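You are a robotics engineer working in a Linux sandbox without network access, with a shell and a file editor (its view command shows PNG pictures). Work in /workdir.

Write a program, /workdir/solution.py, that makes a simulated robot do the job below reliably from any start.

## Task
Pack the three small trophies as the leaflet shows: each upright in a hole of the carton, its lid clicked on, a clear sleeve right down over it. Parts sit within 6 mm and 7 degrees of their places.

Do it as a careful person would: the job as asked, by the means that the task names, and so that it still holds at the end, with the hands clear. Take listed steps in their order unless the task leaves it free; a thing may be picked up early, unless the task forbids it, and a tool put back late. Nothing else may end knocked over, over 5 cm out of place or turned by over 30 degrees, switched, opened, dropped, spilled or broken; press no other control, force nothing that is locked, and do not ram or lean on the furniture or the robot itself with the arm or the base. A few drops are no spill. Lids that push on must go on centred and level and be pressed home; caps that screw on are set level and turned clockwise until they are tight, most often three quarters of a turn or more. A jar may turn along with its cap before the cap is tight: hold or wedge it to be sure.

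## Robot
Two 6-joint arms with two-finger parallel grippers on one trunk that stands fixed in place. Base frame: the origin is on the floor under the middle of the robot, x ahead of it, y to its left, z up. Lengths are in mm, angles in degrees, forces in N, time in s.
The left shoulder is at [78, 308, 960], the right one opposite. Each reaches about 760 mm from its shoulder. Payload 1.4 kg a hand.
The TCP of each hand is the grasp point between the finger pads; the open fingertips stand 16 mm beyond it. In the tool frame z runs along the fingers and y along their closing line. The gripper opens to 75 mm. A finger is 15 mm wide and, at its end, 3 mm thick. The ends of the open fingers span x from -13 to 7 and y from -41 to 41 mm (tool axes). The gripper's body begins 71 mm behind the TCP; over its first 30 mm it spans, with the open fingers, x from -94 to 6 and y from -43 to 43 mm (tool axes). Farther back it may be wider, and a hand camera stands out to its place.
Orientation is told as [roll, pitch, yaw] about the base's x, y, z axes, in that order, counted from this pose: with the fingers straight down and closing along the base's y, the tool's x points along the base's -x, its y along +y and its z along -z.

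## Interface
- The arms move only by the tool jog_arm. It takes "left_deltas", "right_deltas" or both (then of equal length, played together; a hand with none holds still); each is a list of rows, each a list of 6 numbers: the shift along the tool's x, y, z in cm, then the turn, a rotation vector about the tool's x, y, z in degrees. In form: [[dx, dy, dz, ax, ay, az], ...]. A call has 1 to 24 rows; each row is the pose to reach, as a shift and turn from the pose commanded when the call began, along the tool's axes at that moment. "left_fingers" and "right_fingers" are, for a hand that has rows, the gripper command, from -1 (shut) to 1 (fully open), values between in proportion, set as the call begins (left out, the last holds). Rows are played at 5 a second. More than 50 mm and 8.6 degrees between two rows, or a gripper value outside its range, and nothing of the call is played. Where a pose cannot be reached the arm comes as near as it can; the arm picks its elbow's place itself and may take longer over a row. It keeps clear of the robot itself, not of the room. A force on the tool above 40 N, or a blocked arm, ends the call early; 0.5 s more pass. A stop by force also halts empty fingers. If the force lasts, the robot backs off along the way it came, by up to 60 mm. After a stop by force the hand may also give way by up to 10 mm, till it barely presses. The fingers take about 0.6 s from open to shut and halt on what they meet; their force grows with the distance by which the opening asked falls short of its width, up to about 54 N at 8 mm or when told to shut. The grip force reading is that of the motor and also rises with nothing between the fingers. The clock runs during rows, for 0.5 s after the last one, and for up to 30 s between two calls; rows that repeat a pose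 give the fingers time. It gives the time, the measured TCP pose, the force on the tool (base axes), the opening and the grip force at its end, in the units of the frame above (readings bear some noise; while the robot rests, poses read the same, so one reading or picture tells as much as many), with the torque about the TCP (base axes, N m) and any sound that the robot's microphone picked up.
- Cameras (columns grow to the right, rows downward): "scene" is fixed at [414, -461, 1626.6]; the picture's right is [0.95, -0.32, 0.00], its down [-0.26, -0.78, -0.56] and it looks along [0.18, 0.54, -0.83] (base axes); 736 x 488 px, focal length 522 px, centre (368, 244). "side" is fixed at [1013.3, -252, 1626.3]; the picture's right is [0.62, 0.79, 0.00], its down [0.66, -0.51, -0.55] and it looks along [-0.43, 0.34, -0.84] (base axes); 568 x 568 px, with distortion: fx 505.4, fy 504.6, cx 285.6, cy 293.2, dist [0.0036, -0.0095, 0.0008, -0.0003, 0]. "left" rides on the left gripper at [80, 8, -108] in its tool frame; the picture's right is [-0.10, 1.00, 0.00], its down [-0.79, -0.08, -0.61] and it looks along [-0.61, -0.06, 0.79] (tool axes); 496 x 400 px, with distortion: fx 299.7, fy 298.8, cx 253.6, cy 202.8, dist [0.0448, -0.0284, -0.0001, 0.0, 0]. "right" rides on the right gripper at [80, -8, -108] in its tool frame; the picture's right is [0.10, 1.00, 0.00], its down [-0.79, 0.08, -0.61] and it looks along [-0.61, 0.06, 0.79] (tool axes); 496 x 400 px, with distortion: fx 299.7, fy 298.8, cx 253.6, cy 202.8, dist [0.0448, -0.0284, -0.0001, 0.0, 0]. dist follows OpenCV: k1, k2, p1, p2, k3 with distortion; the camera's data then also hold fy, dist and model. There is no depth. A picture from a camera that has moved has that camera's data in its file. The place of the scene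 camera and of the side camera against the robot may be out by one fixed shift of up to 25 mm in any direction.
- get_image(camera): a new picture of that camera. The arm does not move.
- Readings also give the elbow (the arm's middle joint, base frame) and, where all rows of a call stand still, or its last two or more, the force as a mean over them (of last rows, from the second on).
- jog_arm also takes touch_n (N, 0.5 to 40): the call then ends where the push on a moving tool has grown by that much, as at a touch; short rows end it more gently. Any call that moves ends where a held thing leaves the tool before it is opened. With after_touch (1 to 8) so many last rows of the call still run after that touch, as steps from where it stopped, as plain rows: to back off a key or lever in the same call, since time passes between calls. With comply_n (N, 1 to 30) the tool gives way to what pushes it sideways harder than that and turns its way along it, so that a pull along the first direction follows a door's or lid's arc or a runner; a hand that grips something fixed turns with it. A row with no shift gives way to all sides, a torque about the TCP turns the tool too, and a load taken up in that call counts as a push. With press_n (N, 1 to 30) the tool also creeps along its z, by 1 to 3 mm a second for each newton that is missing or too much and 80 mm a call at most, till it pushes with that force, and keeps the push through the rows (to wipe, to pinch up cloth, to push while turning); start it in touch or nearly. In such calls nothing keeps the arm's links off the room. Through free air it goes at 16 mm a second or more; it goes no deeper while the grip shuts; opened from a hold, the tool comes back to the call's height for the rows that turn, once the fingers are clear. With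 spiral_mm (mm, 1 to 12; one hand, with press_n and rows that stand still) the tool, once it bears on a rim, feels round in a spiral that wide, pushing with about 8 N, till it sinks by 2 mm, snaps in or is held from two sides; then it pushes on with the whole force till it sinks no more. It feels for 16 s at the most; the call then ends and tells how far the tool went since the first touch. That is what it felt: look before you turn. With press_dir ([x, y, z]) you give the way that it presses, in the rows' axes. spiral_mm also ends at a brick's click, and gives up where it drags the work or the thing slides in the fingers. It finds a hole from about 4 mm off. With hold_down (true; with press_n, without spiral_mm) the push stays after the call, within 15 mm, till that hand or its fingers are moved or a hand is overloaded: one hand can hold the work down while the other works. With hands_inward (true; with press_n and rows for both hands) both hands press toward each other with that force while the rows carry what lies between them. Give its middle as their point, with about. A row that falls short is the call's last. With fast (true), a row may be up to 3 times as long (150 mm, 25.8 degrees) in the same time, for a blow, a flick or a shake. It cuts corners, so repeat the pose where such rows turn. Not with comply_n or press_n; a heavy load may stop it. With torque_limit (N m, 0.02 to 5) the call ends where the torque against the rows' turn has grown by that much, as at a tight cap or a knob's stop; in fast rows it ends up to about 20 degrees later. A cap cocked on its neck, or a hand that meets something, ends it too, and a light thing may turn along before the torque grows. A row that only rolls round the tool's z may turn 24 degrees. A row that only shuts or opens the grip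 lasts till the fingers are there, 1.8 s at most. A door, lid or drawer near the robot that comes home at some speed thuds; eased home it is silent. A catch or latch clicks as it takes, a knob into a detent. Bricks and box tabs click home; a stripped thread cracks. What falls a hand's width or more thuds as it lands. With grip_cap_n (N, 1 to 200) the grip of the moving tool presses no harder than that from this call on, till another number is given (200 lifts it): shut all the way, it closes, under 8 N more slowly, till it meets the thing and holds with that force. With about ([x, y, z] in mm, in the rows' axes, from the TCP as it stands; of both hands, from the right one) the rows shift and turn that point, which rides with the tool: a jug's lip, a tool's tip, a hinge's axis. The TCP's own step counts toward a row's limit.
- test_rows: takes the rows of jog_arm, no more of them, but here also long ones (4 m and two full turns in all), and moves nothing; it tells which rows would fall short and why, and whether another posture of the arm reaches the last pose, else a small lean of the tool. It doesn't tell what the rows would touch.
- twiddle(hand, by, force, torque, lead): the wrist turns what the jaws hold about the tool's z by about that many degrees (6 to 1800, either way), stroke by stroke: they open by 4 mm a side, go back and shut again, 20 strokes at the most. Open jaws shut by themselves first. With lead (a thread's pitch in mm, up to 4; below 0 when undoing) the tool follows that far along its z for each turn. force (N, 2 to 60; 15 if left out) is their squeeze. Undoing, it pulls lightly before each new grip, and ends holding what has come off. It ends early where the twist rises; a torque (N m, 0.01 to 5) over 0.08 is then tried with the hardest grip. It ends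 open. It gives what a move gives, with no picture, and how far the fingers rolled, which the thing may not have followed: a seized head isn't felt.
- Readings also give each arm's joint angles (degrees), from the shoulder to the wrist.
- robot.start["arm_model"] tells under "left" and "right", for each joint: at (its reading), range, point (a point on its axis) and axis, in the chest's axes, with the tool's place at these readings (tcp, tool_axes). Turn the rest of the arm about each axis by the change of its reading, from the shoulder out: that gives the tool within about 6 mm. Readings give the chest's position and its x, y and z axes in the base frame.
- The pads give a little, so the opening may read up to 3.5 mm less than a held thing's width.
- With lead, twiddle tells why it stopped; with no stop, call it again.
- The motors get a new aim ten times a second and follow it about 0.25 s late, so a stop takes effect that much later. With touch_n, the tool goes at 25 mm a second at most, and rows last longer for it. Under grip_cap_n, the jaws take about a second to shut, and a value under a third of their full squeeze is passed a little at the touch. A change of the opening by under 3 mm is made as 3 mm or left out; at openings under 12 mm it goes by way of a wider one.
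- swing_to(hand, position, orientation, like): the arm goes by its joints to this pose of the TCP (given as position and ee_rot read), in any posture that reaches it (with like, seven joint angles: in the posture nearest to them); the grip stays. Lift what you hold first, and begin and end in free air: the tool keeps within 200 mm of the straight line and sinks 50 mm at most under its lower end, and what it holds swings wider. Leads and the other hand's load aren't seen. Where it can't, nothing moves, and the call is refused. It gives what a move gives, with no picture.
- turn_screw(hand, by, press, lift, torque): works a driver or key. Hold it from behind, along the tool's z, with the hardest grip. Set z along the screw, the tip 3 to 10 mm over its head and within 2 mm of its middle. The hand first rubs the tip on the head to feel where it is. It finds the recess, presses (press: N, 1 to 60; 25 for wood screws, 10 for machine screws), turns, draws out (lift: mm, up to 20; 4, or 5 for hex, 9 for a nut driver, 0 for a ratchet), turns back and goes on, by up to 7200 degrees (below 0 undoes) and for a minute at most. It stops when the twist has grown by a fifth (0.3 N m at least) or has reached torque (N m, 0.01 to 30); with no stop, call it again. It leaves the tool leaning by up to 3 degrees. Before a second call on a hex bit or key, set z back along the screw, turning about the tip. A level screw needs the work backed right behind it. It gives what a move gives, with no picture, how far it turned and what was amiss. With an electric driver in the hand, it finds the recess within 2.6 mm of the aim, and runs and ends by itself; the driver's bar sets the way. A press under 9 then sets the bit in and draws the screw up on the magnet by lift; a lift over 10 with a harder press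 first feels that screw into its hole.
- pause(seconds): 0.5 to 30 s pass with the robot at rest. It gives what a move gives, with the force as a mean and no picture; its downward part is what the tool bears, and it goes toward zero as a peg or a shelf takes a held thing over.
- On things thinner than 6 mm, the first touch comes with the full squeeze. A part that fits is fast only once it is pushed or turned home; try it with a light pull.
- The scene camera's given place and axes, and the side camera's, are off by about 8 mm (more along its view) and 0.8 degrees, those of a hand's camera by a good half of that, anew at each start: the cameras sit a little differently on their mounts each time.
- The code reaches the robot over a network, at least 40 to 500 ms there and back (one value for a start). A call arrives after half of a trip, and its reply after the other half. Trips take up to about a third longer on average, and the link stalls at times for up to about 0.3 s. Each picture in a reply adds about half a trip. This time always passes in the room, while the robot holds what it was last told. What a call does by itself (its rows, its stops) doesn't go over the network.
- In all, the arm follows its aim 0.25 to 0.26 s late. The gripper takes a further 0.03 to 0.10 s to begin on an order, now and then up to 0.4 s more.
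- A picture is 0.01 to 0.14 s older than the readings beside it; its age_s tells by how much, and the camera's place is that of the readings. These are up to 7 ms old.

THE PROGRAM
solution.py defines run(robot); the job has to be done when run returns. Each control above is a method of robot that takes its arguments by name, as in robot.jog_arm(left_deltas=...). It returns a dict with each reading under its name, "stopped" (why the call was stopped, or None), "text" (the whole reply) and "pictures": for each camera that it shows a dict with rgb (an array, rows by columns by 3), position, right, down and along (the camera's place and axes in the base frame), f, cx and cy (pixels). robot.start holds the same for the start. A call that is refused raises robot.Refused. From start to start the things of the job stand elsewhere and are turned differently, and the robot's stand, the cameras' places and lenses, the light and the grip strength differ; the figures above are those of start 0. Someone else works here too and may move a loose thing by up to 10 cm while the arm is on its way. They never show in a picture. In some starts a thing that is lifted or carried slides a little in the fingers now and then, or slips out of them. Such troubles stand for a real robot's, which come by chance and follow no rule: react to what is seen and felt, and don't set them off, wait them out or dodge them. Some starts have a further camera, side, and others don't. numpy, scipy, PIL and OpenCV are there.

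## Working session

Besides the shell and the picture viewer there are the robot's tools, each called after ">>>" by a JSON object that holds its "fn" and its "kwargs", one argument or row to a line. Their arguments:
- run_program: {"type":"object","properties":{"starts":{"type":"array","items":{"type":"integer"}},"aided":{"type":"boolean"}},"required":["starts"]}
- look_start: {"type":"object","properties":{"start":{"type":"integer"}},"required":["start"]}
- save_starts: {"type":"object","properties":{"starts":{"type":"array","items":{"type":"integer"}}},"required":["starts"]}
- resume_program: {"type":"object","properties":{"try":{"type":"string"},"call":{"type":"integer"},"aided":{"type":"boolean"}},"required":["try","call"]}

Start 0 reads:
clock: 0.0
left_position: [291.0, 420.7, 967.2]
left_ee_rot: [0.7, 0.6, 0.0]
left_contact_force: [0.6, -0.4, -0.3]
left_wrist_torque: [0.0, 0.03, 0.01]
left_finger_gap: 75.1
left_finger_force: 0.0
left_joint angles: [-23.2, 6.4, 0.0, 100.9, 73.0, 90.9, -23.2]
left_elbow: [105.1, 318.9, 1222.1]
right_position: [321.1, -274.9, 992.2]
right_ee_rot: [0.3, 0.1, 0.0]
right_contact_force: [0.4, 0.0, -0.8]
right_wrist_torque: [-0.02, 0.01, -0.02]
right_finger_gap: 75.1
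right_finger_force: 0.1
right_joint angles: [4.6, 7.5, 0.0, 93.9, 78.7, 89.7, 4.6]
right_elbow: [114.0, -296.0, 1222.1]
chest position: [0.1, -0.0, 959.9]
chest axes: [[1.0, 0.0, 0.0], [0.0, 1.0, 0.0], [0.0, 0.0, 1.0]]
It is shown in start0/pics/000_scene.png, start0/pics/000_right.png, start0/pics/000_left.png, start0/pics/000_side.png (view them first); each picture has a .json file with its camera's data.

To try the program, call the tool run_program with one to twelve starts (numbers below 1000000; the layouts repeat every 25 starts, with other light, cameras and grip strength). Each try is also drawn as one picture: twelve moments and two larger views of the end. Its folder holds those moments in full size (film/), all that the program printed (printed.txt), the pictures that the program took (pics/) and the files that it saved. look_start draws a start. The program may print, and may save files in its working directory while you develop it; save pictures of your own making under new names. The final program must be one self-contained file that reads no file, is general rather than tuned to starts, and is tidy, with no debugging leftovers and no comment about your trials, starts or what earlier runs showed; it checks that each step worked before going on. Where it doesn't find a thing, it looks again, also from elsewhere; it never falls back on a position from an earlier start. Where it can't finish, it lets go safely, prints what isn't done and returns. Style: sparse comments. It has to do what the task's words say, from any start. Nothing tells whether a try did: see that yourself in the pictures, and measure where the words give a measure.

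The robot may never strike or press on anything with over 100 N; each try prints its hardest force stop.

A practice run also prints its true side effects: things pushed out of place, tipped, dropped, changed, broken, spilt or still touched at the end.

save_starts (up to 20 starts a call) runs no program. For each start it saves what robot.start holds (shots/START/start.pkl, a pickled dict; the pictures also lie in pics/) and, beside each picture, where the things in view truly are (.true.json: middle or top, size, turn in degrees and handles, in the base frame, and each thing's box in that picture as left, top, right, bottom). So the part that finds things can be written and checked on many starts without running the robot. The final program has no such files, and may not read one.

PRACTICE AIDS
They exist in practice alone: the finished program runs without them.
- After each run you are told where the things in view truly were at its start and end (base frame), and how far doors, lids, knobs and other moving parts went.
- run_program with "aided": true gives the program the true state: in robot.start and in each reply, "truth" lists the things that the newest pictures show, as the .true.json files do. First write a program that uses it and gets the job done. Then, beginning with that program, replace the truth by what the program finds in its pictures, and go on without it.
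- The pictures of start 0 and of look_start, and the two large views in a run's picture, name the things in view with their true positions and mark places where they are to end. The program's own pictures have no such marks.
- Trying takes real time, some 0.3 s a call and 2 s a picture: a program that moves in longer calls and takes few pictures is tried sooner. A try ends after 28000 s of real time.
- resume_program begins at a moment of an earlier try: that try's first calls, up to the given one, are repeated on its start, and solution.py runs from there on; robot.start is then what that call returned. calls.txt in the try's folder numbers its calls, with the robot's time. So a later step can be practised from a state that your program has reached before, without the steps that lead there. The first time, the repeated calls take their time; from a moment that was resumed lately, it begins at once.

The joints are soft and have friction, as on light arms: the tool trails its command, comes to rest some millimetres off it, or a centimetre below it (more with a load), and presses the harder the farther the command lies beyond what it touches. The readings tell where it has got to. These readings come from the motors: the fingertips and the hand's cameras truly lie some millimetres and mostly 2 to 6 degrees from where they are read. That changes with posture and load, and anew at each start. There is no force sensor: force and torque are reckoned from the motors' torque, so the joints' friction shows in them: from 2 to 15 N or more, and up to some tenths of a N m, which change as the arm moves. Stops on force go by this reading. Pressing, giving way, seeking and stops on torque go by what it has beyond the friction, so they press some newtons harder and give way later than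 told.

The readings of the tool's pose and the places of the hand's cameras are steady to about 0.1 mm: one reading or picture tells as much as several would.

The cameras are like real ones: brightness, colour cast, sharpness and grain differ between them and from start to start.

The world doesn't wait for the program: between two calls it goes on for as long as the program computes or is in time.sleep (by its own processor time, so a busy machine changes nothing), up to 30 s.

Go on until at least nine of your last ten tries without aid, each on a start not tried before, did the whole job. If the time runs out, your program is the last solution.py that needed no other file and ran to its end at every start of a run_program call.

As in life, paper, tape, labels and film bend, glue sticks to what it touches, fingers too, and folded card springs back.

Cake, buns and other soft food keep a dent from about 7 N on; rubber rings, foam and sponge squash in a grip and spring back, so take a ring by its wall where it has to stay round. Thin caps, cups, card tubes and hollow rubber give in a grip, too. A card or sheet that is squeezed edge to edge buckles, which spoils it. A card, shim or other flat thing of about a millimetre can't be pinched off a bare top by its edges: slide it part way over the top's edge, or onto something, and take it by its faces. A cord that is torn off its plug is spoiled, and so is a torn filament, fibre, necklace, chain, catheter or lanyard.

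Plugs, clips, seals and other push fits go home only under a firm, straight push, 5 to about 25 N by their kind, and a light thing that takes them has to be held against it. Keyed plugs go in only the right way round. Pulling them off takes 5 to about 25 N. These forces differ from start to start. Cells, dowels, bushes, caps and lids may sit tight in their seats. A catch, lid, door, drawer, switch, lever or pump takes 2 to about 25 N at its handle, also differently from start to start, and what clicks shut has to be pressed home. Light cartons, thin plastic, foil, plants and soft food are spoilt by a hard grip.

```bash
cd /workdir; ls -laR . | head -50; cat start0/pics/*.json; nproc; free -g
```

```text
.:
total 16
drwxr-xr-x  4 agent agent 4096 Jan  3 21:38 .
drwxr-xr-x 22 root  root  4096 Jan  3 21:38 ..
drwxr-xr-x  2 agent agent 4096 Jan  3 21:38 pics
drwxr-xr-x  3 agent agent 4096 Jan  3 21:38 start0

./pics:
total 8
drwxr-xr-x 2 agent agent 4096 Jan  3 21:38 .
drwxr-xr-x 4 agent agent 4096 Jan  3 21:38 ..

./start0:
total 12
drwxr-xr-x 3 agent agent 4096 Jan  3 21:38 .
drwxr-xr-x 4 agent agent 4096 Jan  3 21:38 ..
drwxr-xr-x 2 agent agent 4096 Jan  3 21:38 pics

./start0/pics:
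total 1672
drwxr-xr-x 2 agent agent   4096 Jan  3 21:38 .
drwxr-xr-x 3 agent agent   4096 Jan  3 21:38 ..
-rw-r--r-- 1 agent agent    273 Jan  1  1970 000_left.json
-rw-r--r-- 1 agent agent 303649 Jan  1  1970 000_left.png
-rw-r--r-- 1 agent agent    270 Jan  1  1970 000_right.json
-rw-r--r-- 1 agent agent 254180 Jan  1  1970 000_right.png
-rw-r--r-- 1 agent agent    196 Jan  1  1970 000_scene.json
-rw-r--r-- 1 agent agent 590674 Jan  1  1970 000_scene.png
-rw-r--r-- 1 agent agent    276 Jan  1  1970 000_side.json
-rw-r--r-- 1 agent agent 524770 Jan  1  1970 000_side.png
{"position": [213.4, 427.3, 1074.5], "right": [0.0968, 0.9952, 0.0137], "down": [0.7942, -0.0855, 0.6016], "along": [0.5999, -0.0473, -0.7987], "f": 299.7, "cx": 253.6, "cy": 202.8, "fy": 298.8, "dist": [0.0448, -0.0284, -0.0001, 0.0, 0], "model": "radial", "age_s": 0.049}{"position": [242.6, -283.7, 1099.1], "right": [-0.0975, 0.9952, 0.0072], "down": [0.7887, 0.073, 0.6105], "along": [0.607, 0.0652, -0.792], "f": 299.7, "cx": 253.6, "cy": 202.8, "fy": 298.8, "dist": [0.0448, -0.0284, -0.0001, 0.0, 0], "model": "radial", "age_s": 0.037}{"position": [414.0, -461.0, 1626.6], "right": [0.9487, -0.3163, 0.0], "down": [-0.2611, -0.783, -0.5645], "along": [0.1786, 0.5355, -0.8254], "f": 522.3, "cx": 368.0, "cy": 244.0, "age_s": 0.034}{"position": [1013.3, -252.0, 1626.3], "right": [0.6152, 0.7884, 0.0], "down": [0.6586, -0.5139, -0.5497], "along": [-0.4334, 0.3382, -0.8354], "f": 505.4, "cx": 285.6, "cy": 293.2, "fy": 504.6, "dist": [0.0036, -0.0095, 0.0008, -0.0003, 0], "model": "radial", "age_s": 0.051}2
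               total        used        free      shared  buff/cache   available
Mem:               3           0           3           0           0           3
Swap:              0           0           0
```

View /workdir/start0/pics/000_scene.png

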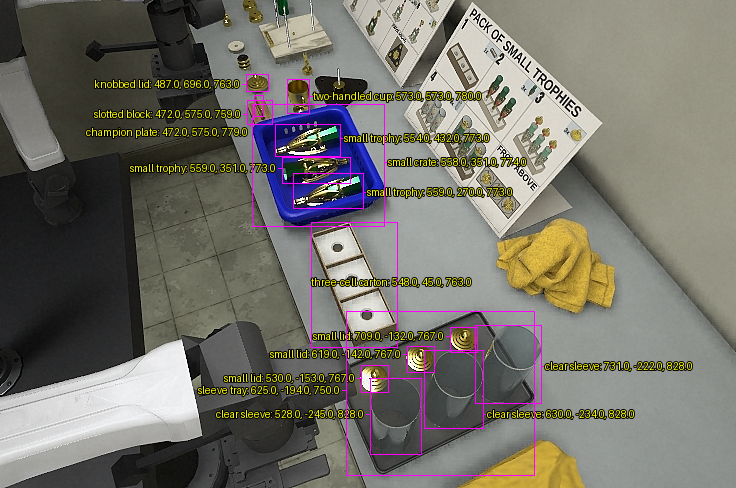

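View /workdir/start0/pics/000_right.png

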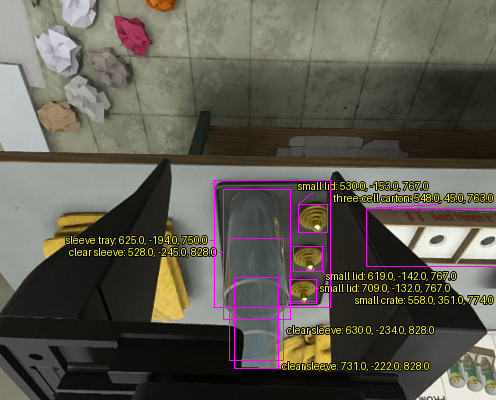

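View /workdir/start0/pics/000_left.png

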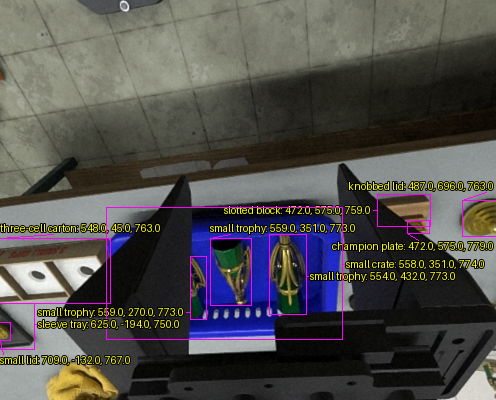

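View /workdir/start0/pics/000_side.png

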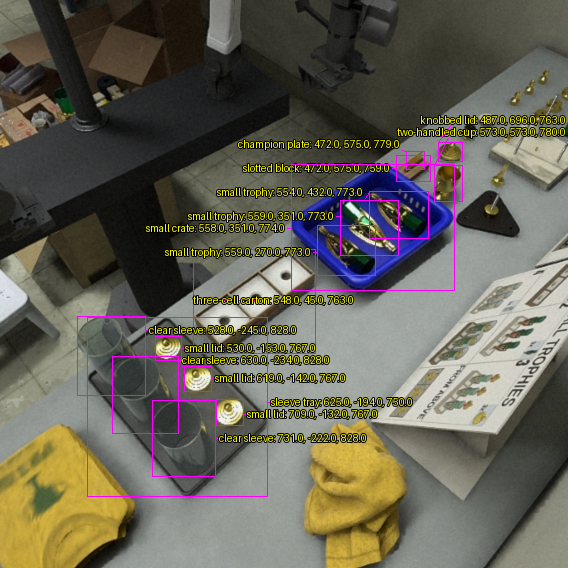

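>>> {"fn": "save_starts", "kwargs": {
  "starts": [0,1,2,3,4,5,6,7,8,9,10,11,12,13,14,15,16,17,18,19]
}}

```text
shots/0: start.pkl, pics/000_scene.true.json, pics/000_right.true.json, pics/000_left.true.json, pics/000_side.true.json
shots/1: start.pkl, pics/000_scene.true.json, pics/000_right.true.json, pics/000_left.true.json, pics/000_side.true.json
shots/2: start.pkl, pics/000_scene.true.json, pics/000_right.true.json, pics/000_left.true.json, pics/000_side.true.json
shots/3: start.pkl, pics/000_scene.true.json, pics/000_right.true.json, pics/000_left.true.json, pics/000_side.true.json
shots/4: start.pkl, pics/000_scene.true.json, pics/000_right.true.json, pics/000_left.true.json, pics/000_side.true.json
shots/5: start.pkl, pics/000_scene.true.json, pics/000_right.true.json, pics/000_left.true.json, pics/000_side.true.json
shots/6: start.pkl, pics/000_scene.true.json, pics/000_right.true.json, pics/000_left.true.json, pics/000_side.true.json
shots/7: start.pkl, pics/000_scene.true.json, pics/000_right.true.json, pics/000_left.true.json, pics/000_side.true.json
shots/8: start.pkl, pics/000_scene.true.json, pics/000_right.true.json, pics/000_left.true.json, pics/000_side.true.json
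shots/9: start.pkl, pics/000_scene.true.json, pics/000_right.true.json, pics/000_left.true.json, pics/000_side.true.json
shots/10: start.pkl, pics/000_scene.true.json, pics/000_right.true.json, pics/000_left.true.json, pics/000_side.true.json
shots/11: start.pkl, pics/000_scene.true.json, pics/000_right.true.json, pics/000_left.true.json, pics/000_side.true.json
shots/12: start.pkl, pics/000_scene.true.json, pics/000_right.true.json, pics/000_left.true.json, pics/000_side.true.json
shots/13: start.pkl, pics/000_scene.true.json, pics/000_right.true.json, pics/000_left.true.json, pics/000_side.true.json
shots/14: start.pkl, pics/000_scene.true.json, pics/000_right.true.json, pics/000_left.true.json, pics/000_side.true.json
shots/15: start.pkl, pics/000_scene.true.json, pics/000_right.true.json, pics/000_left.true.json, pics/000_side.true.json
shots/16: start.pkl, pics/000_scene.true.json, pics/000_right.true.json, pics/000_left.true.json, pics/000_side.true.json
shots/17: start.pkl, pics/000_scene.true.json, pics/000_right.true.json, pics/000_left.true.json, pics/000_side.true.json
shots/18: start.pkl, pics/000_scene.true.json, pics/000_right.true.json, pics/000_left.true.json, pics/000_side.true.json
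shots/19: start.pkl, pics/000_scene.true.json, pics/000_right.true.json, pics/000_left.true.json, pics/000_side.true.json
```

>>> {"fn": "save_starts", "kwargs": {
  "starts": [20,21,22,23,24,25,26,27,28,29,30,31,32,33,34,35,36,37,38,39]
}}

```text
shots/20: start.pkl, pics/000_scene.true.json, pics/000_right.true.json, pics/000_left.true.json, pics/000_side.true.json
shots/21: start.pkl, pics/000_scene.true.json, pics/000_right.true.json, pics/000_left.true.json, pics/000_side.true.json
shots/22: start.pkl, pics/000_scene.true.json, pics/000_right.true.json, pics/000_left.true.json, pics/000_side.true.json
shots/23: start.pkl, pics/000_scene.true.json, pics/000_right.true.json, pics/000_left.true.json, pics/000_side.true.json
shots/24: start.pkl, pics/000_scene.true.json, pics/000_right.true.json, pics/000_left.true.json, pics/000_side.true.json
shots/25: start.pkl, pics/000_scene.true.json, pics/000_right.true.json, pics/000_left.true.json, pics/000_side.true.json
shots/26: start.pkl, pics/000_scene.true.json, pics/000_right.true.json, pics/000_left.true.json, pics/000_side.true.json
shots/27: start.pkl, pics/000_scene.true.json, pics/000_right.true.json, pics/000_left.true.json, pics/000_side.true.json
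shots/28: start.pkl, pics/000_scene.true.json, pics/000_right.true.json, pics/000_left.true.json, pics/000_side.true.json
shots/29: start.pkl, pics/000_scene.true.json, pics/000_right.true.json, pics/000_left.true.json, pics/000_side.true.json
shots/30: start.pkl, pics/000_scene.true.json, pics/000_right.true.json, pics/000_left.true.json, pics/000_side.true.json
shots/31: start.pkl, pics/000_scene.true.json, pics/000_right.true.json, pics/000_left.true.json, pics/000_side.true.json
shots/32: start.pkl, pics/000_scene.true.json, pics/000_right.true.json, pics/000_left.true.json, pics/000_side.true.json
shots/33: start.pkl, pics/000_scene.true.json, pics/000_right.true.json, pics/000_left.true.json, pics/000_side.true.json
shots/34: start.pkl, pics/000_scene.true.json, pics/000_right.true.json, pics/000_left.true.json, pics/000_side.true.json
shots/35: start.pkl, pics/000_scene.true.json, pics/000_right.true.json, pics/000_left.true.json, pics/000_side.true.json
shots/36: start.pkl, pics/000_scene.true.json, pics/000_right.true.json, pics/000_left.true.json, pics/000_side.true.json
shots/37: start.pkl, pics/000_scene.true.json, pics/000_right.true.json, pics/000_left.true.json, pics/000_side.true.json
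shots/38: start.pkl, pics/000_scene.true.json, pics/000_right.true.json, pics/000_left.true.json, pics/000_side.true.json
shots/39: start.pkl, pics/000_scene.true.json, pics/000_right.true.json, pics/000_left.true.json, pics/000_side.true.json
```

```bash
cd /workdir; ls shots/0 shots/0/pics; cat shots/0/pics/000_scene.true.json; echo; python3 -c "
import pickle
d=pickle.load(open('shots/0/start.pkl','rb'))
for k,v in d.items():
    if k=='pictures':
        for c,p in v.items(): print(c,{a:(b if a!='rgb' else b.shape) for a,b in p.items()})
    else: print(k,':',v)
"; python3 -c "import cv2,scipy,numpy,sys;print(cv2.__version__,scipy.__version__,numpy.__version__,sys.version)"; pip list 2>/dev/null; which gcc g++ cc
```

```text
shots/0:
pics
start.pkl

shots/0/pics:
000_left.json
000_left.png
000_left.true.json
000_right.json
000_right.png
000_right.true.json
000_scene.json
000_scene.png
000_scene.true.json
000_side.json
000_side.png
000_side.true.json
{"time_s": 0.0, "things": [{"name": "three-cell carton", "centre": [548.0, 45.0, 763.0], "size": [246.0, 84.0, 38.0], "yaw": -86.0, "tilt": 0, "foot_top_z": [744.0, 782.0], "box": [311, 222, 397, 347]}, {"name": "small trophy", "centre": [554.0, 432.0, 773.0], "size": [55.0, 58.0, 149.0], "yaw": 173.0, "tilt": 85, "foot_top_z": [739.0, 808.0], "box": [275, 124, 340, 156]}, {"name": "clear sleeve", "centre": [528.0, -245.0, 828.0], "size": [73.0, 73.0, 160.0], "yaw": -83.0, "tilt": 0, "foot_top_z": [748.0, 908.0], "box": [370, 378, 421, 454]}, {"name": "small trophy", "centre": [559.0, 351.0, 773.0], "size": [55.0, 58.0, 149.0], "yaw": 10.0, "tilt": 85, "foot_top_z": [739.0, 808.0], "box": [282, 157, 350, 183]}, {"name": "clear sleeve", "centre": [630.0, -234.0, 828.0], "size": [73.0, 73.0, 160.0], "yaw": -83.0, "tilt":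 0, "foot_top_z": [748.0, 908.0], "box": [424, 350, 483, 428]}, {"name": "small trophy", "centre": [559.0, 270.0, 773.0], "size": [55.0, 58.0, 149.0], "yaw": -170.0, "tilt": 85, "foot_top_z": [739.0, 808.0], "box": [293, 173, 363, 208]}, {"name": "clear sleeve", "centre": [731.0, -222.0, 828.0], "size": [73.0, 73.0, 160.0], "yaw": -83.0, "tilt": 0, "foot_top_z": [748.0, 908.0], "box": [475, 325, 541, 403]}, {"name": "small lid", "centre": [530.0, -153.0, 767.0], "size": [48.0, 48.0, 38.0], "yaw": -83.0, "tilt": 0, "foot_top_z": [748.0, 786.0], "box": [361, 365, 388, 392]}, {"name": "small lid", "centre": [619.0, -142.0, 767.0], "size": [48.0, 48.0, 38.0], "yaw": -83.0, "tilt": 0, "foot_top_z": [748.0, 786.0], "box": [407, 346, 434, 372]}, {"name": "small lid", "centre": [709.0, -132.0, 767.0], "size": [48.0, 48.0, 38.0], "yaw": -83.0, "tilt": 0, "foot_top_z": [748.0, 786.0], "box": [450, 327, 477, 352]}, {"name": "champion plate", "centre": [472.0, 575.0, 779.0], "size": [56.0, 3.0, 30.0], "yaw": -85.0, "tilt": 0, "foot_top_z": [764.0, 794.0], "box": [254, 95, 263, 116]}, {"name": "slotted block", "centre": [472.0, 575.0, 759.0], "size": [80.0, 45.0, 29.0], "yaw": -85.0, "tilt": 0, "foot_top_z": [744.0, 773.0], "box": [247, 100, 272, 124]}, {"name": "small crate", "centre": [558.0, 351.0, 774.0], "size": [300.0, 230.0, 60.0], "yaw": -88.0, "tilt": 0, "foot_top_z": [744.0, 804.0], "box": [252, 104, 384, 226]}, {"name": "two-handled cup", "centre": [573.0, 573.0, 780.0], "size": [91.0, 54.0, 72.0], "yaw": -85.0, "tilt": 0, "foot_top_z": [744.0, 816.0], "box": [287, 79, 309, 113]}, {"name": "sleeve tray", "centre": [625.0, -194.0, 750.0], "size": [190.0, 300.0, 12.0], "yaw": -83.0, "tilt": 0, "foot_top_z": [744.0, 756.0], "box": [346, 311, 534, 475]}, {"name": "knobbed lid",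 "centre": [487.0, 696.0, 763.0], "size": [56.0, 56.0, 38.0], "yaw": -85.0, "tilt": 0, "foot_top_z": [744.0, 782.0], "box": [246, 74, 268, 91]}]}
stopped : None
text : clock: 0.0
left_position: [291.0, 420.7, 967.2]
left_ee_rot: [0.7, 0.6, 0.0]
left_contact_force: [0.6, -0.4, -0.3]
left_wrist_torque: [0.0, 0.03, 0.01]
left_finger_gap: 75.1
left_finger_force: 0.0
left_joint angles: [-23.2, 6.4, 0.0, 100.9, 73.0, 90.9, -23.2]
left_elbow: [105.1, 318.9, 1222.1]
right_position: [321.1, -274.9, 992.2]
right_ee_rot: [0.3, 0.1, 0.0]
right_contact_force: [0.4, 0.0, -0.8]
right_wrist_torque: [-0.02, 0.01, -0.02]
right_finger_gap: 75.1
right_finger_force: 0.1
right_joint angles: [4.6, 7.5, 0.0, 93.9, 78.7, 89.7, 4.6]
right_elbow: [114.0, -296.0, 1222.1]
chest position: [0.1, -0.0, 959.9]
chest axes: [[1.0, 0.0, 0.0], [0.0, 1.0, 0.0], [0.0, 0.0, 1.0]]
clock : 0.0
left_position : [291.0, 420.7, 967.2]
left_ee_rot : [0.7, 0.6, 0.0]
left_contact_force : [0.6, -0.4, -0.3]
left_wrist_torque : [0.0, 0.03, 0.01]
left_finger_gap : 75.1
left_finger_force : 0.0
left_joint angles : [-23.2, 6.4, 0.0, 100.9, 73.0, 90.9, -23.2]
left_elbow : [105.1, 318.9, 1222.1]
right_position : [321.1, -274.9, 992.2]
right_ee_rot : [0.3, 0.1, 0.0]
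right_contact_force : [0.4, 0.0, -0.8]
right_wrist_torque : [-0.02, 0.01, -0.02]
right_finger_gap : 75.1
right_finger_force : 0.1
right_joint angles : [4.6, 7.5, 0.0, 93.9, 78.7, 89.7, 4.6]
right_elbow : [114.0, -296.0, 1222.1]
chest position : [0.1, -0.0, 959.9]
chest axes : [[1.0, 0.0, 0.0], [0.0, 1.0, 0.0], [0.0, 0.0, 1.0]]
scene {'position': array([ 414. , -461. , 1626.6]), 'right': array([ 0.9487, -0.3163,  0.    ]), 'down': array([-0.2611, -0.783 , -0.5645]), 'along': array([ 0.1786,  0.5355, -0.8254]), 'f': 522.3, 'cx': 368.0, 'cy': 244.0, 'age_s': 0.034, 'rgb': (488, 736, 3)}
right {'position': array([ 242.6, -283.7, 1099.1]), 'right': array([-0.0975,  0.9952,  0.0072]), 'down': array([0.7887, 0.073 , 0.6105]), 'along': array([ 0.607 ,  0.0652, -0.792 ]), 'f': 299.7, 'cx': 253.6, 'cy': 202.8, 'fy': 298.8, 'dist': array([ 0.0448, -0.0284, -0.0001,  0.    ,  0.    ]), 'model': 'radial', 'age_s': 0.037, 'rgb': (400, 496, 3)}
left {'position': array([ 213.4,  427.3, 1074.5]), 'right': array([0.0968, 0.9952, 0.0137]), 'down': array([ 0.7942, -0.0855,  0.6016]), 'along': array([ 0.5999, -0.0473, -0.7987]), 'f': 299.7, 'cx': 253.6, 'cy': 202.8, 'fy': 298.8, 'dist': array([ 0.0448, -0.0284, -0.0001,  0.    ,  0.    ]), 'model': 'radial', 'age_s': 0.049, 'rgb': (400, 496, 3)}
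side {'position': array([1013.3, -252. , 1626.3]), 'right': array([0.6152, 0.7884, 0.    ]), 'down': array([ 0.6586, -0.5139, -0.5497]), 'along': array([-0.4334,  0.3382, -0.8354]), 'f': 505.4, 'cx': 285.6, 'cy': 293.2, 'fy': 504.6, 'dist': array([ 0.0036, -0.0095,  0.0008, -0.0003,  0.    ]), 'model': 'radial', 'age_s': 0.051, 'rgb': (568, 568, 3)}
arm_model : {'left': {'at': [-23.23, 6.41, 0.0, 100.87, 72.97, 90.92, -23.21], 'range': [[-148.0, 173.0], [-88.0, 118.0], [0.0, 0.0], [2.0, 175.0], [-88.0, 88.0], [2.0, 178.0], [-118.0, 118.0]], 'point': [[60.0, 300.0, -40.9], [78.4, 307.9, 0.0], [78.4, 307.9, 0.0], [105.5, 319.5, 262.4], [336.8, 418.8, 246.9], [372.8, 434.2, 172.7], [336.2, 419.1, 137.6]], 'axis': [[0.0, 0.0, -1.0], [-0.3944, 0.919, 0.0], [0.0, 0.0, 0.0], [-0.3944, 0.919, 0.0], [-0.3944, 0.919, 0.0], [0.9189, 0.3944, -0.0044], [0.0104, -0.0131, 0.9999]], 'slides': [False, False, False, False, False, False, False], 'tcp': [290.8, 420.8, 7.0], 'tool_axes': [[-0.9999, -0.0003, 0.0104], [-0.0001, 0.9999, 0.0131], [-0.0104, 0.0131, -0.9999]]}, 'right': {'at': [4.56, 7.46, 0.0, 93.86, 78.72, 89.72, 4.59], 'range': [[-148.0, 173.0], [-88.0, 118.0], [0.0, 0.0], [2.0, 175.0], [-88.0, 88.0], [2.0, 178.0], [-118.0, 118.0]], 'point': [[60.0, -300.0, -40.9], [79.9, -298.4, 0.0], [79.9, -298.4, 0.0], [114.1, -295.7, 261.8], [365.3, -275.6, 272.5], [404.6, -272.5, 198.5], [365.2, -275.5, 163.2]], 'axis': [[0.0, 0.0, 1.0], [-0.0794, 0.9968, 0.0], [0.0, 0.0, 0.0], [-0.0794, 0.9968, 0.0], [-0.0794, 0.9968, 0.0], [-0.9968, -0.0794, 0.0006], [-0.001, 0.0049, -1.0]], 'slides': [False, False, False, False, False, False, False], 'tcp': [321.1, -274.8, 32.3], 'tool_axes': [[-1.0, 0.0005, 0.001], [0.0005, 1.0, 0.0049], [-0.001, 0.0049, -1.0]]}}
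4.12.0 1.16.1 2.3.5 3.13.15 (main, Aug  5 2026, 12:25:43) [GCC 15.3.0]which: no gcc in (/usr/local/sbin:/usr/local/bin:/usr/sbin:/usr/bin:/sbin:/bin)
which: no g++ in (/usr/local/sbin:/usr/local/bin:/usr/sbin:/usr/bin:/sbin:/bin)
which: no cc in (/usr/local/sbin:/usr/local/bin:/usr/sbin:/usr/bin:/sbin:/bin)
```

```bash
cd /workdir; cat > common.py <<'E'
import json,pickle,glob,numpy as np,cv2
def truth(s):
    T=[]
    for f in glob.glob(f'/workdir/shots/{s}/pics/*.true.json'):
        for t in json.load(open(f))['things']:
            if not any(u['name']==t['name'] and u['centre']==t['centre'] for u in T): T.append(t)
    return T
def start(s): return pickle.load(open(f'/workdir/shots/{s}/start.pkl','rb'))
E
python3 -c "
from common import *
for s in range(27):
    T=truth(s); d=start(s)
    print(s,list(d['pictures']),d['pictures']['scene']['position'],d['pictures']['scene']['rgb'].shape,d['pictures']['scene']['f'],d['pictures']['left']['rgb'].shape,d['pictures']['left']['f'],d['left_position'],d['right_position'],d['chest position'])
    for n in ['three-cell carton','small crate','sleeve tray','small trophy','small lid','clear sleeve']:
        print('   ',n,[(list(map(int,t['centre'])),int(t['yaw'])) for t in T if t['name']==n],{(tuple(map(int,t['size'])),t['tilt']) for t in T if t['name']==n})
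"
```

```text
0 ['scene', 'right', 'left', 'side'] [ 414.  -461.  1626.6] (488, 736, 3) 522.3 (400, 496, 3) 299.7 [291.0, 420.7, 967.2] [321.1, -274.9, 992.2] [0.1, -0.0, 959.9]
    three-cell carton [([548, 45, 763], -86)] {((246, 84, 38), 0)}
    small crate [([558, 351, 774], -88)] {((300, 230, 60), 0)}
    sleeve tray [([625, -194, 750], -83)] {((190, 300, 12), 0)}
    small trophy [([554, 432, 773], 173), ([559, 351, 773], 10), ([559, 270, 773], -170)] {((55, 58, 149), 85)}
    small lid [([530, -153, 767], -83), ([619, -142, 767], -83), ([709, -132, 767], -83)] {((48, 48, 38), 0)}
    clear sleeve [([528, -245, 828], -83), ([630, -234, 828], -83), ([731, -222, 828], -83)] {((73, 73, 160), 0)}
1 ['scene', 'right', 'left', 'side'] [ 549.3 -356.1 1537.4] (488, 736, 3) 546.0 (400, 496, 3) 299.7 [210.8, 513.6, 968.6] [270.4, -33.3, 968.8] [0.1, -0.0, 960.3]
    three-cell carton [([421, 272, 762], -44)] {((246, 84, 38), 0)}
    small crate [([258, 533, 773], -42)] {((300, 230, 60), 0)}
    sleeve tray [] set()
    small trophy [([197, 587, 772], -141), ([259, 535, 772], 56), ([317, 478, 772], -124)] {((55, 58, 149), 85)}
    small lid [([519, 93, 766], -49), ([587, 152, 766], -49), ([655, 211, 766], -49)] {((48, 48, 38), 0)}
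    clear sleeve [([570, 16, 827], -49), ([658, 89, 827], -136), ([724, 150, 827], -49)] {((73, 73, 160), 0)}
2 ['scene', 'right', 'left', 'side'] [ 864.1   37.  1683.1] (488, 736, 3) 575.9 (400, 496, 3) 299.7 [339.9, 258.1, 973.0] [270.9, -24.4, 971.9] [0.2, -0.0, 959.9]
    three-cell carton [([447, 318, 768], -50)] {((246, 84, 38), 0)}
    small crate [([240, 547, 779], -50)] {((300, 230, 60), 0)}
    sleeve tray [([640, 161, 755], -46)] {((190, 300, 12), 0)}
    small trophy [([187, 608, 778], -148), ([241, 548, 778], 49), ([292, 484, 778], -131)] {((55, 58, 149), 85)}
    small lid [([539, 136, 772], -46), ([604, 199, 772], -46), ([669, 261, 772], -46)] {((48, 48, 38), 0)}
    clear sleeve [([594, 62, 833], -46), ([668, 132, 833], -46), ([742, 203, 833], -46)] {((73, 73, 160), 0)}
3 ['scene', 'right', 'left', 'side'] [ 548.  -601.5 1583.8] (488, 736, 3) 600.4 (400, 496, 3) 299.7 [309.0, 372.6, 964.7] [324.8, -305.9, 967.9] [0.1, 0.0, 960.0]
    three-cell carton [([492, -32, 762], -96)] {((246, 84, 38), 0)}
    small crate [([506, 266, 773], -89)] {((300, 230, 60), 0)}
    sleeve tray [([491, -280, 749], -90)] {((190, 300, 12), 0)}
    small trophy [([503, 348, 772], 173), ([507, 267, 772], 10), ([507, 185, 772], -170)] {((55, 58, 149), 85)}
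    small lid [([401, -228, 766], -90), ([491, -228, 766], -90), ([581, -228, 766], -90)] {((48, 48, 38), 0)}
    clear sleeve [([389, -320, 827], -90), ([491, -320, 827], -90), ([593, -320, 827], -90)] {((73, 73, 160), 0)}
4 ['scene', 'right', 'left', 'side'] [ 738.9 -637.7 1528.1] (488, 736, 3) 587.8 (400, 496, 3) 299.7 [311.7, 368.1, 954.2] [326.8, -314.9, 956.3] [0.1, 0.1, 960.0]
    three-cell carton [([493, -61, 750], -99)] {((246, 84, 38), 0)}
    small crate [([539, 244, 761], -92)] {((300, 230, 60), 0)}
    sleeve tray [([552, -308, 737], -91)] {((190, 300, 12), 0)}
    small trophy [([541, 326, 760], 169), ([540, 245, 760], 6), ([534, 163, 760], -174)] {((55, 58, 149), 85)}
    small lid [([463, -254, 754], -91), ([553, -256, 754], -91), ([643, -258, 754], -91)] {((48, 48, 38), 0)}
    clear sleeve [([443, -336, 815], -77), ([551, -348, 815], -91), ([654, -365, 815], -112)] {((73, 73, 160), 0)}
5 ['scene', 'right', 'left', 'side'] [ 465.4 -497.5 1685.6] (488, 736, 3) 503.0 (400, 496, 3) 299.7 [296.2, 406.4, 970.7] [323.9, -225.9, 971.5] [0.1, -0.0, 959.9]
    three-cell carton [([570, 5, 766], -83)] {((246, 84, 38), 0)}
    small crate [([575, 314, 777], -93)] {((300, 230, 60), 0)}
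    sleeve tray [([629, -230, 753], -83)] {((190, 300, 12), 0)}
    small trophy [([577, 396, 776], 169), ([576, 315, 776], 6), ([570, 233, 776], -174)] {((55, 58, 149), 85)}
    small lid [([533, -189, 770], -83), ([622, -178, 770], -83), ([712, -168, 770], -83)] {((48, 48, 38), 0)}
    clear sleeve [([532, -282, 831], -83), ([633, -270, 831], -83), ([735, -257, 831], -83)] {((73, 73, 160), 0)}
6 ['scene', 'right', 'left', 'side'] [   2.1 -541.9 1900. ] (488, 736, 3) 670.4 (400, 496, 3) 299.7 [272.9, 21.7, 969.1] [282.3, -276.4, 968.4] [-0.1, 0.1, 960.1]
    three-cell carton [([558, -16, 763], -88)] {((246, 84, 38), 0)}
    small crate [] set()
    sleeve tray [([664, -255, 750], -85)] {((190, 300, 12), 0)}
    small trophy [([608, 368, 773], 178), ([620, 288, 773], 15), ([626, 206, 773], -165)] {((55, 58, 149), 85)}
    small lid [([570, -211, 767], -85), ([660, -203, 767], -85), ([750, -196, 767], -85)] {((48, 48, 38), 0)}
    clear sleeve [([566, -304, 828], -85), ([668, -295, 828], -85), ([769, -286, 828], -85)] {((73, 73, 160), 0)}
7 ['scene', 'right', 'left', 'side'] [  54.4  686.6 1389.1] (488, 736, 3) 542.1 (400, 496, 3) 299.7 [305.1, 383.8, 960.0] [284.7, -269.7, 1031.6] [0.2, 0.0, 959.9]
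    three-cell carton [([404, 1, 756], -86)] {((246, 84, 38), 0)}
    small crate [([457, 300, 767], -86)] {((300, 230, 60), 0)}
    sleeve tray [([501, -244, 743], -91)] {((190, 300, 12), 0)}
    small trophy [([451, 381, 766], 175), ([458, 300, 766], 12), ([461, 219, 766], -168)] {((55, 58, 149), 85)}
    small lid [([412, -190, 760], -91), ([502, -192, 760], -91), ([592, -194, 760], -91)] {((48, 48, 38), 0)}
    clear sleeve [([398, -282, 821], -91), ([500, -284, 821], -91), ([602, -287, 821], -91)] {((73, 73, 160), 0)}
8 ['scene', 'right', 'left', 'side'] [ 208.6 -613.8 1943.6] (488, 736, 3) 670.4 (400, 496, 3) 299.7 [304.6, 383.9, 971.3] [297.6, -327.8, 973.8] [-0.0, -0.0, 960.0]
    three-cell carton [([550, -56, 768], -90)] {((246, 84, 38), 0)}
    small crate [([586, 245, 779], -96)] {((300, 230, 60), 0)}
    sleeve tray [([640, -293, 755], -90)] {((190, 300, 12), 0)}
    small trophy [([594, 325, 778], 165), ([587, 245, 778], 2), ([575, 164, 778], -178)] {((55, 58, 149), 85)}
    small lid [([550, -241, 772], -90), ([640, -241, 772], -90), ([730, -241, 772], -90)] {((48, 48, 38), 0)}
    clear sleeve [([538, -333, 833], -90), ([640, -333, 833], -90), ([742, -333, 833], -90)] {((73, 73, 160), 0)}
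9 ['scene', 'right', 'left', 'side'] [ 707.9 -669.5 1440. ] (488, 736, 3) 594.9 (400, 496, 3) 299.7 [310.4, 366.7, 957.8] [284.3, -274.1, 960.7] [-0.0, -0.0, 959.9]
    three-cell carton [([456, -29, 755], -116)] {((246, 84, 38), 0)}
    small crate [([469, 280, 766], -96)] {((300, 230, 60), 0)}
    sleeve tray [([459, -279, 742], -90)] {((190, 300, 12), 0)}
    small trophy [([477, 361, 765], 165), ([470, 280, 765], 2), ([459, 200, 765], -178)] {((55, 58, 149), 85)}
    small lid [([369, -227, 759], -90), ([459, -227, 759], -90), ([549, -227, 759], -90)] {((48, 48, 38), 0)}
    clear sleeve [([357, -319, 820], -90), ([459, -319, 820], -90), ([561, -319, 820], -90)] {((73, 73, 160), 0)}
10 ['scene', 'right', 'left', 'side'] [-251.9 -899.4 2109.8] (488, 736, 3) 670.4 (400, 496, 3) 299.7 [312.2, 367.1, 957.2] [274.2, -283.7, 996.0] [0.1, -0.1, 959.9]
    three-cell carton [([421, -20, 752], -117)] {((246, 84, 38), 0)}
    small crate [([463, 274, 763], -96)] {((300, 230, 60), 0)}
    sleeve tray [([481, -284, 739], -100)] {((190, 300, 12), 0)}
    small trophy [([470, 355, 762], 166), ([465, 274, 762], 3), ([454, 193, 762], -177)] {((55, 58, 149), 85)}
    small lid [([401, -217, 756], -100), ([490, -233, 756], -100), ([579, -248, 756], -100)] {((48, 48, 38), 0)}
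    clear sleeve [([365, -309, 817], -46), ([474, -323, 817], -100), ([574, -341, 817], -100)] {((73, 73, 160), 0)}
11 ['scene', 'right', 'left', 'side'] [ 458.8 -528.4 1626.1] (488, 736, 3) 551.1 (400, 496, 3) 299.7 [273.9, -15.0, 974.5] [301.2, -321.4, 1010.3] [0.1, 0.1, 959.9]
    three-cell carton [([554, -51, 766], -88)] {((246, 84, 38), 0)}
    small crate [] set()
    sleeve tray [([584, -293, 753], -93)] {((190, 300, 12), 0)}
    small trophy [([605, 335, 776], 168), ([603, 254, 776], 5), ([596, 172, 776], -175)] {((55, 58, 149), 85)}
    small lid [([497, -236, 770], -93), ([587, -241, 770], -93), ([677, -246, 770], -93)] {((48, 48, 38), 0)}
    clear sleeve [([480, -327, 831], -93), ([582, -333, 831], -93), ([684, -339, 831], -93)] {((73, 73, 160), 0)}
12 ['scene', 'right', 'left', 'side'] [ 567.8 -485.1 1654.9] (488, 736, 3) 582.9 (400, 496, 3) 299.7 [309.0, 373.3, 961.7] [257.6, -296.5, 1032.5] [-0.0, -0.1, 960.0]
    three-cell carton [([409, -1, 757], -97)] {((246, 84, 38), 0)}
    small crate [([490, 293, 768], -95)] {((300, 230, 60), 0)}
    sleeve tray [([423, -247, 744], -93)] {((190, 300, 12), 0)}
    small trophy [([496, 374, 767], 166), ([491, 293, 767], 4), ([481, 212, 767], -176)] {((55, 58, 149), 85)}
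    small lid [([336, -191, 761], -93), ([426, -195, 761], -93), ([516, -199, 761], -93)] {((48, 48, 38), 0)}
    clear sleeve [([320, -282, 822], -93), ([422, -287, 822], -93), ([523, -291, 822], -93)] {((73, 73, 160), 0)}
13 ['scene', 'right', 'left', 'side'] [-279.3  700.1 2260.1] (488, 736, 3) 670.4 (400, 496, 3) 299.7 [306.5, 379.7, 984.8] [288.5, -311.0, 994.6] [0.0, -0.1, 959.9]
    three-cell carton [([385, 1, 757], -93)] {((246, 84, 38), 0)}
    small crate [([428, 313, 768], -93)] {((300, 230, 60), 0)}
    sleeve tray [([456, -237, 744], -89)] {((190, 300, 12), 0)}
    small trophy [([431, 394, 767], 168), ([429, 313, 767], 5), ([422, 232, 767], -175)] {((55, 58, 149), 85)}
    small lid [([365, -187, 761], -89), ([455, -185, 761], -89), ([545, -184, 761], -89)] {((48, 48, 38), 0)}
    clear sleeve [([355, -279, 822], -89), ([457, -277, 822], -89), ([559, -275, 822], -89)] {((73, 73, 160), 0)}
14 ['scene', 'right', 'left', 'side'] [ 399.3 -689.6 1494.3] (488, 736, 3) 651.7 (400, 496, 3) 299.7 [308.3, 375.8, 970.9] [277.2, -279.8, 998.7] [0.1, -0.0, 960.1]
    three-cell carton [([560, -60, 767], -96)] {((246, 84, 38), 0)}
    small crate [([603, 233, 778], -96)] {((300, 230, 60), 0)}
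    sleeve tray [([589, -310, 754], -98)] {((190, 300, 12), 0)}
    small trophy [([610, 314, 777], 165), ([604, 233, 777], 3), ([593, 152, 777], -177)] {((55, 58, 149), 85)}
    small lid [([507, -246, 771], -98), ([596, -258, 771], -98), ([686, -271, 771], -98)] {((48, 48, 38), 0)}
    clear sleeve [([482, -335, 832], -98), ([583, -349, 832], -98), ([684, -364, 832], -98)] {((73, 73, 160), 0)}
15 ['scene', 'right', 'left', 'side'] [ 193.  -706.8 1864.4] (488, 736, 3) 670.4 (400, 496, 3) 299.7 [301.2, 393.4, 968.5] [315.2, -237.2, 971.6] [0.0, 0.0, 960.0]
    three-cell carton [([567, -24, 766], -89)] {((246, 84, 38), 0)}
    small crate [([577, 270, 777], -91)] {((300, 230, 60), 0)}
    sleeve tray [([636, -270, 753], -94)] {((190, 300, 12), 0)}
    small trophy [([576, 352, 776], 171), ([578, 271, 776], 8), ([574, 189, 776], -172)] {((55, 58, 149), 85)}
    small lid [([550, -212, 770], -94), ([640, -218, 770], -94), ([730, -224, 770], -94)] {((48, 48, 38), 0)}
    clear sleeve [([532, -303, 831], -94), ([634, -309, 831], -94), ([736, -316, 831], -94)] {((73, 73, 160), 0)}
16 ['scene', 'right', 'left', 'side'] [ 823.4 -471.3 1462.6] (488, 736, 3) 583.3 (400, 496, 3) 299.7 [297.2, 407.2, 983.5] [308.5, -245.2, 956.1] [-0.0, -0.1, 960.0]
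    three-cell carton [([412, 43, 750], -96)] {((246, 84, 38), 0)}
    small crate [([457, 344, 761], -85)] {((300, 230, 60), 0)}
    sleeve tray [([530, -198, 737], -84)] {((190, 300, 12), 0)}
    small trophy [([449, 425, 760], 176), ([458, 345, 760], 13), ([462, 263, 760], -167)] {((55, 58, 149), 85)}
    small lid [([435, -157, 754], -84), ([524, -147, 754], -84), ([614, -137, 754], -84)] {((48, 48, 38), 0)}
    clear sleeve [([433, -250, 815], -84), ([535, -238, 815], -84), ([636, -227, 815], -84)] {((73, 73, 160), 0)}
17 ['scene', 'right', 'left', 'side'] [ 697.4 -377.5 1604.7] (488, 736, 3) 536.4 (400, 496, 3) 299.7 [272.3, 24.7, 985.7] [340.2, -348.8, 982.8] [-0.0, -0.0, 960.1]
    three-cell carton [([368, 8, 750], -91)] {((246, 84, 38), 0)}
    small crate [([415, 313, 761], -100)] {((300, 230, 60), 0)}
    sleeve tray [([427, -244, 737], -93)] {((190, 300, 12), 0)}
    small trophy [([427, 393, 760], 161), ([416, 313, 760], -1), ([399, 233, 760], 179)] {((55, 58, 149), 85)}
    small lid [([340, -188, 754], -93), ([429, -192, 754], -93), ([519, -197, 754], -93)] {((48, 48, 38), 0)}
    clear sleeve [([323, -279, 815], -93), ([425, -284, 815], -93), ([527, -289, 815], -93)] {((73, 73, 160), 0)}
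18 ['scene', 'right', 'left', 'side'] [ 739.1 -605.1 1544.5] (488, 736, 3) 561.8 (400, 496, 3) 299.7 [310.3, 362.3, 969.0] [242.9, -306.9, 1003.4] [0.0, -0.0, 960.1]
    three-cell carton [([535, -74, 766], -110)] {((246, 84, 38), 0)}
    small crate [([566, 226, 777], -95)] {((300, 230, 60), 0)}
    sleeve tray [([573, -333, 753], -95)] {((190, 300, 12), 0)}
    small trophy [([573, 307, 776], 166), ([568, 227, 776], 3), ([557, 146, 776], -177)] {((55, 58, 149), 85)}
    small lid [([489, -273, 770], -95), ([578, -281, 770], -95), ([668, -289, 770], -95)] {((48, 48, 38), 0)}
    clear sleeve [([468, -363, 831], -95), ([570, -373, 831], -95), ([671, -382, 831], -95)] {((73, 73, 160), 0)}
19 ['scene', 'right', 'left', 'side'] [ 329.1 -509.4 1614.8] (488, 736, 3) 507.6 (400, 496, 3) 299.7 [306.8, 382.8, 971.8] [281.8, -323.5, 1007.0] [0.0, -0.2, 960.1]
    three-cell carton [([505, -22, 767], -91)] {((246, 84, 38), 0)}
    small crate [([481, 273, 778], -90)] {((300, 230, 60), 0)}
    sleeve tray [([569, -280, 754], -93)] {((190, 300, 12), 0)}
    small trophy [([480, 355, 777], 171), ([482, 274, 777], 8), ([479, 192, 777], -172)] {((55, 58, 149), 85)}
    small lid [([482, -224, 771], -93), ([572, -229, 771], -93), ([662, -233, 771], -93)] {((48, 48, 38), 0)}
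    clear sleeve [([465, -316, 832], -93), ([567, -320, 832], -93), ([669, -325, 832], -93)] {((73, 73, 160), 0)}
20 ['scene', 'right', 'left', 'side'] [ 692.  -753.3 1506. ] (488, 736, 3) 597.7 (400, 496, 3) 299.7 [315.1, 346.9, 968.2] [286.4, -337.9, 1018.7] [-0.1, -0.0, 960.2]
    three-cell carton [([495, -123, 762], -105)] {((246, 84, 38), 0)}
    small crate [([557, 184, 773], -92)] {((300, 230, 60), 0)}
    sleeve tray [([535, -378, 749], -100)] {((190, 300, 12), 0)}
    small trophy [([558, 265, 772], 170), ([558, 184, 772], 7), ([553, 103, 772], -173)] {((55, 58, 149), 85)}
    small lid [([455, -311, 766], -100), ([544, -326, 766], -100), ([633, -342, 766], -100)] {((48, 48, 38), 0)}
    clear sleeve [([438, -386, 827], 87), ([529, -417, 827], -100), ([629, -434, 827], -100)] {((73, 73, 160), 0)}
21 ['scene', 'right', 'left', 'side'] [ 405.5 -786.1 1860.8] (488, 736, 3) 670.4 (400, 496, 3) 299.7 [295.8, 409.7, 970.8] [329.4, -212.2, 990.7] [-0.2, 0.0, 959.8]
    three-cell carton [([569, 13, 765], -87)] {((246, 84, 38), 0)}
    small crate [([589, 313, 776], -82)] {((300, 230, 60), 0)}
    sleeve tray [([649, -226, 752], -88)] {((190, 300, 12), 0)}
    small trophy [([576, 393, 775], 180), ([591, 314, 775], 17), ([600, 233, 775], -163)] {((55, 58, 149), 85)}
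    small lid [([558, -176, 769], -88), ([648, -174, 769], -88), ([738, -171, 769], -88)] {((48, 48, 38), 0)}
    clear sleeve [([549, -268, 830], -88), ([650, -266, 830], -88), ([752, -263, 830], -88)] {((73, 73, 160), 0)}
22 ['scene', 'right', 'left', 'side'] [ 363.1 -455.2 1647.3] (488, 736, 3) 499.2 (400, 496, 3) 299.7 [294.6, 410.6, 965.8] [286.1, -172.8, 994.4] [-0.1, 0.0, 960.0]
    three-cell carton [([572, 10, 764], -87)] {((246, 84, 38), 0)}
    small crate [([611, 304, 775], -88)] {((300, 230, 60), 0)}
    sleeve tray [] set()
    small trophy [([607, 385, 774], 173), ([612, 304, 774], 11), ([612, 223, 774], -169)] {((55, 58, 149), 85)}
    small lid [([592, -173, 768], -86), ([682, -167, 768], -86), ([772, -161, 768], -86)] {((48, 48, 38), 0)}
    clear sleeve [([586, -266, 829], -86), ([688, -259, 829], -86), ([790, -252, 829], -86)] {((73, 73, 160), 0)}
23 ['scene', 'right', 'left', 'side'] [ 809.  -468.7 1512.3] (488, 736, 3) 589.9 (400, 496, 3) 299.7 [296.5, 411.1, 995.8] [328.7, -214.7, 964.6] [0.0, -0.0, 960.0]
    three-cell carton [([439, 43, 758], -85)] {((246, 84, 38), 0)}
    small crate [([434, 343, 769], -83)] {((300, 230, 60), 0)}
    sleeve tray [([552, -197, 745], -85)] {((190, 300, 12), 0)}
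    small trophy [([422, 424, 768], 179), ([435, 344, 768], 16), ([443, 262, 768], -164)] {((55, 58, 149), 85)}
    small lid [([458, -153, 762], -85), ([548, -145, 762], -85), ([638, -138, 762], -85)] {((48, 48, 38), 0)}
    clear sleeve [([454, -246, 823], -85), ([546, -233, 823], -84), ([658, -228, 823], -85)] {((73, 73, 160), 0)}
24 ['scene', 'right', 'left', 'side'] [ 641.3 -507.1 1515.2] (488, 736, 3) 599.4 (400, 496, 3) 299.7 [296.9, 402.6, 959.8] [317.1, -235.5, 1001.4] [-0.0, 0.0, 960.0]
    three-cell carton [([367, 54, 754], -90)] {((246, 84, 38), 0)}
    small crate [([406, 357, 765], -90)] {((300, 230, 60), 0)}
    sleeve tray [([455, -192, 741], -84)] {((190, 300, 12), 0)}
    small trophy [([405, 439, 764], 171), ([407, 358, 764], 8), ([404, 276, 764], -172)] {((55, 58, 149), 85)}
    small lid [([360, -150, 758], -84), ([450, -140, 758], -84), ([539, -130, 758], -84)] {((48, 48, 38), 0)}
    clear sleeve [([358, -242, 819], -84), ([447, -225, 819], -88), ([561, -220, 819], -84)] {((73, 73, 160), 0)}
25 ['scene', 'right', 'left', 'side'] [ 894.4 -285.9 1639.4] (488, 736, 3) 572.3 (400, 496, 3) 299.7 [305.2, 385.9, 953.0] [291.8, -264.6, 1021.6] [-0.1, 0.1, 959.9]
    three-cell carton [([453, -14, 750], -86)] {((246, 84, 38), 0)}
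    small crate [([463, 293, 761], -88)] {((300, 230, 60), 0)}
    sleeve tray [([530, -252, 737], -83)] {((190, 300, 12), 0)}
    small trophy [([459, 374, 760], 173), ([464, 293, 760], 10), ([464, 211, 760], -170)] {((55, 58, 149), 85)}
    small lid [([434, -211, 754], -83), ([524, -201, 754], -83), ([613, -191, 754], -83)] {((48, 48, 38), 0)}
    clear sleeve [([433, -304, 815], -83), ([534, -292, 815], -83), ([636, -281, 815], -83)] {((73, 73, 160), 0)}
26 ['scene', 'right', 'left', 'side'] [ 793.  -737.5 1867.7] (488, 736, 3) 670.4 (400, 496, 3) 299.7 [309.0, 370.2, 955.2] [327.3, -373.3, 1000.7] [-0.2, 0.1, 960.0]
    three-cell carton [([396, 0, 753], -89)] {((246, 84, 38), 0)}
    small crate [([465, 300, 764], -87)] {((300, 230, 60), 0)}
    sleeve tray [] set()
    small trophy [([460, 381, 763], 174), ([466, 300, 763], 11), ([468, 219, 763], -169)] {((55, 58, 149), 85)}
    small lid [([339, -196, 757], -94), ([428, -202, 757], -94), ([518, -208, 757], -94)] {((48, 48, 38), 0)}
    clear sleeve [([320, -287, 818], -94), ([434, -297, 818], 179), ([524, -301, 818], -94)] {((73, 73, 160), 0)}
```

```bash
cd /workdir; python3 -c "
from common import *
ims=[cv2.resize(cv2.imread(f'shots/{s}/pics/000_scene.png'),(660,438)) for s in range(9)]
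cv2.imwrite('v.png',np.vstack([np.hstack(ims[i*3:i*3+3]) for i in range(3)]))
im=cv2.imread('shots/0/pics/000_scene.png')
cv2.imwrite('v2.png',cv2.resize(im[0:260,230:620],None,fx=4,fy=4,interpolation=cv2.INTER_CUBIC))
"
```

```text
(no output)
```

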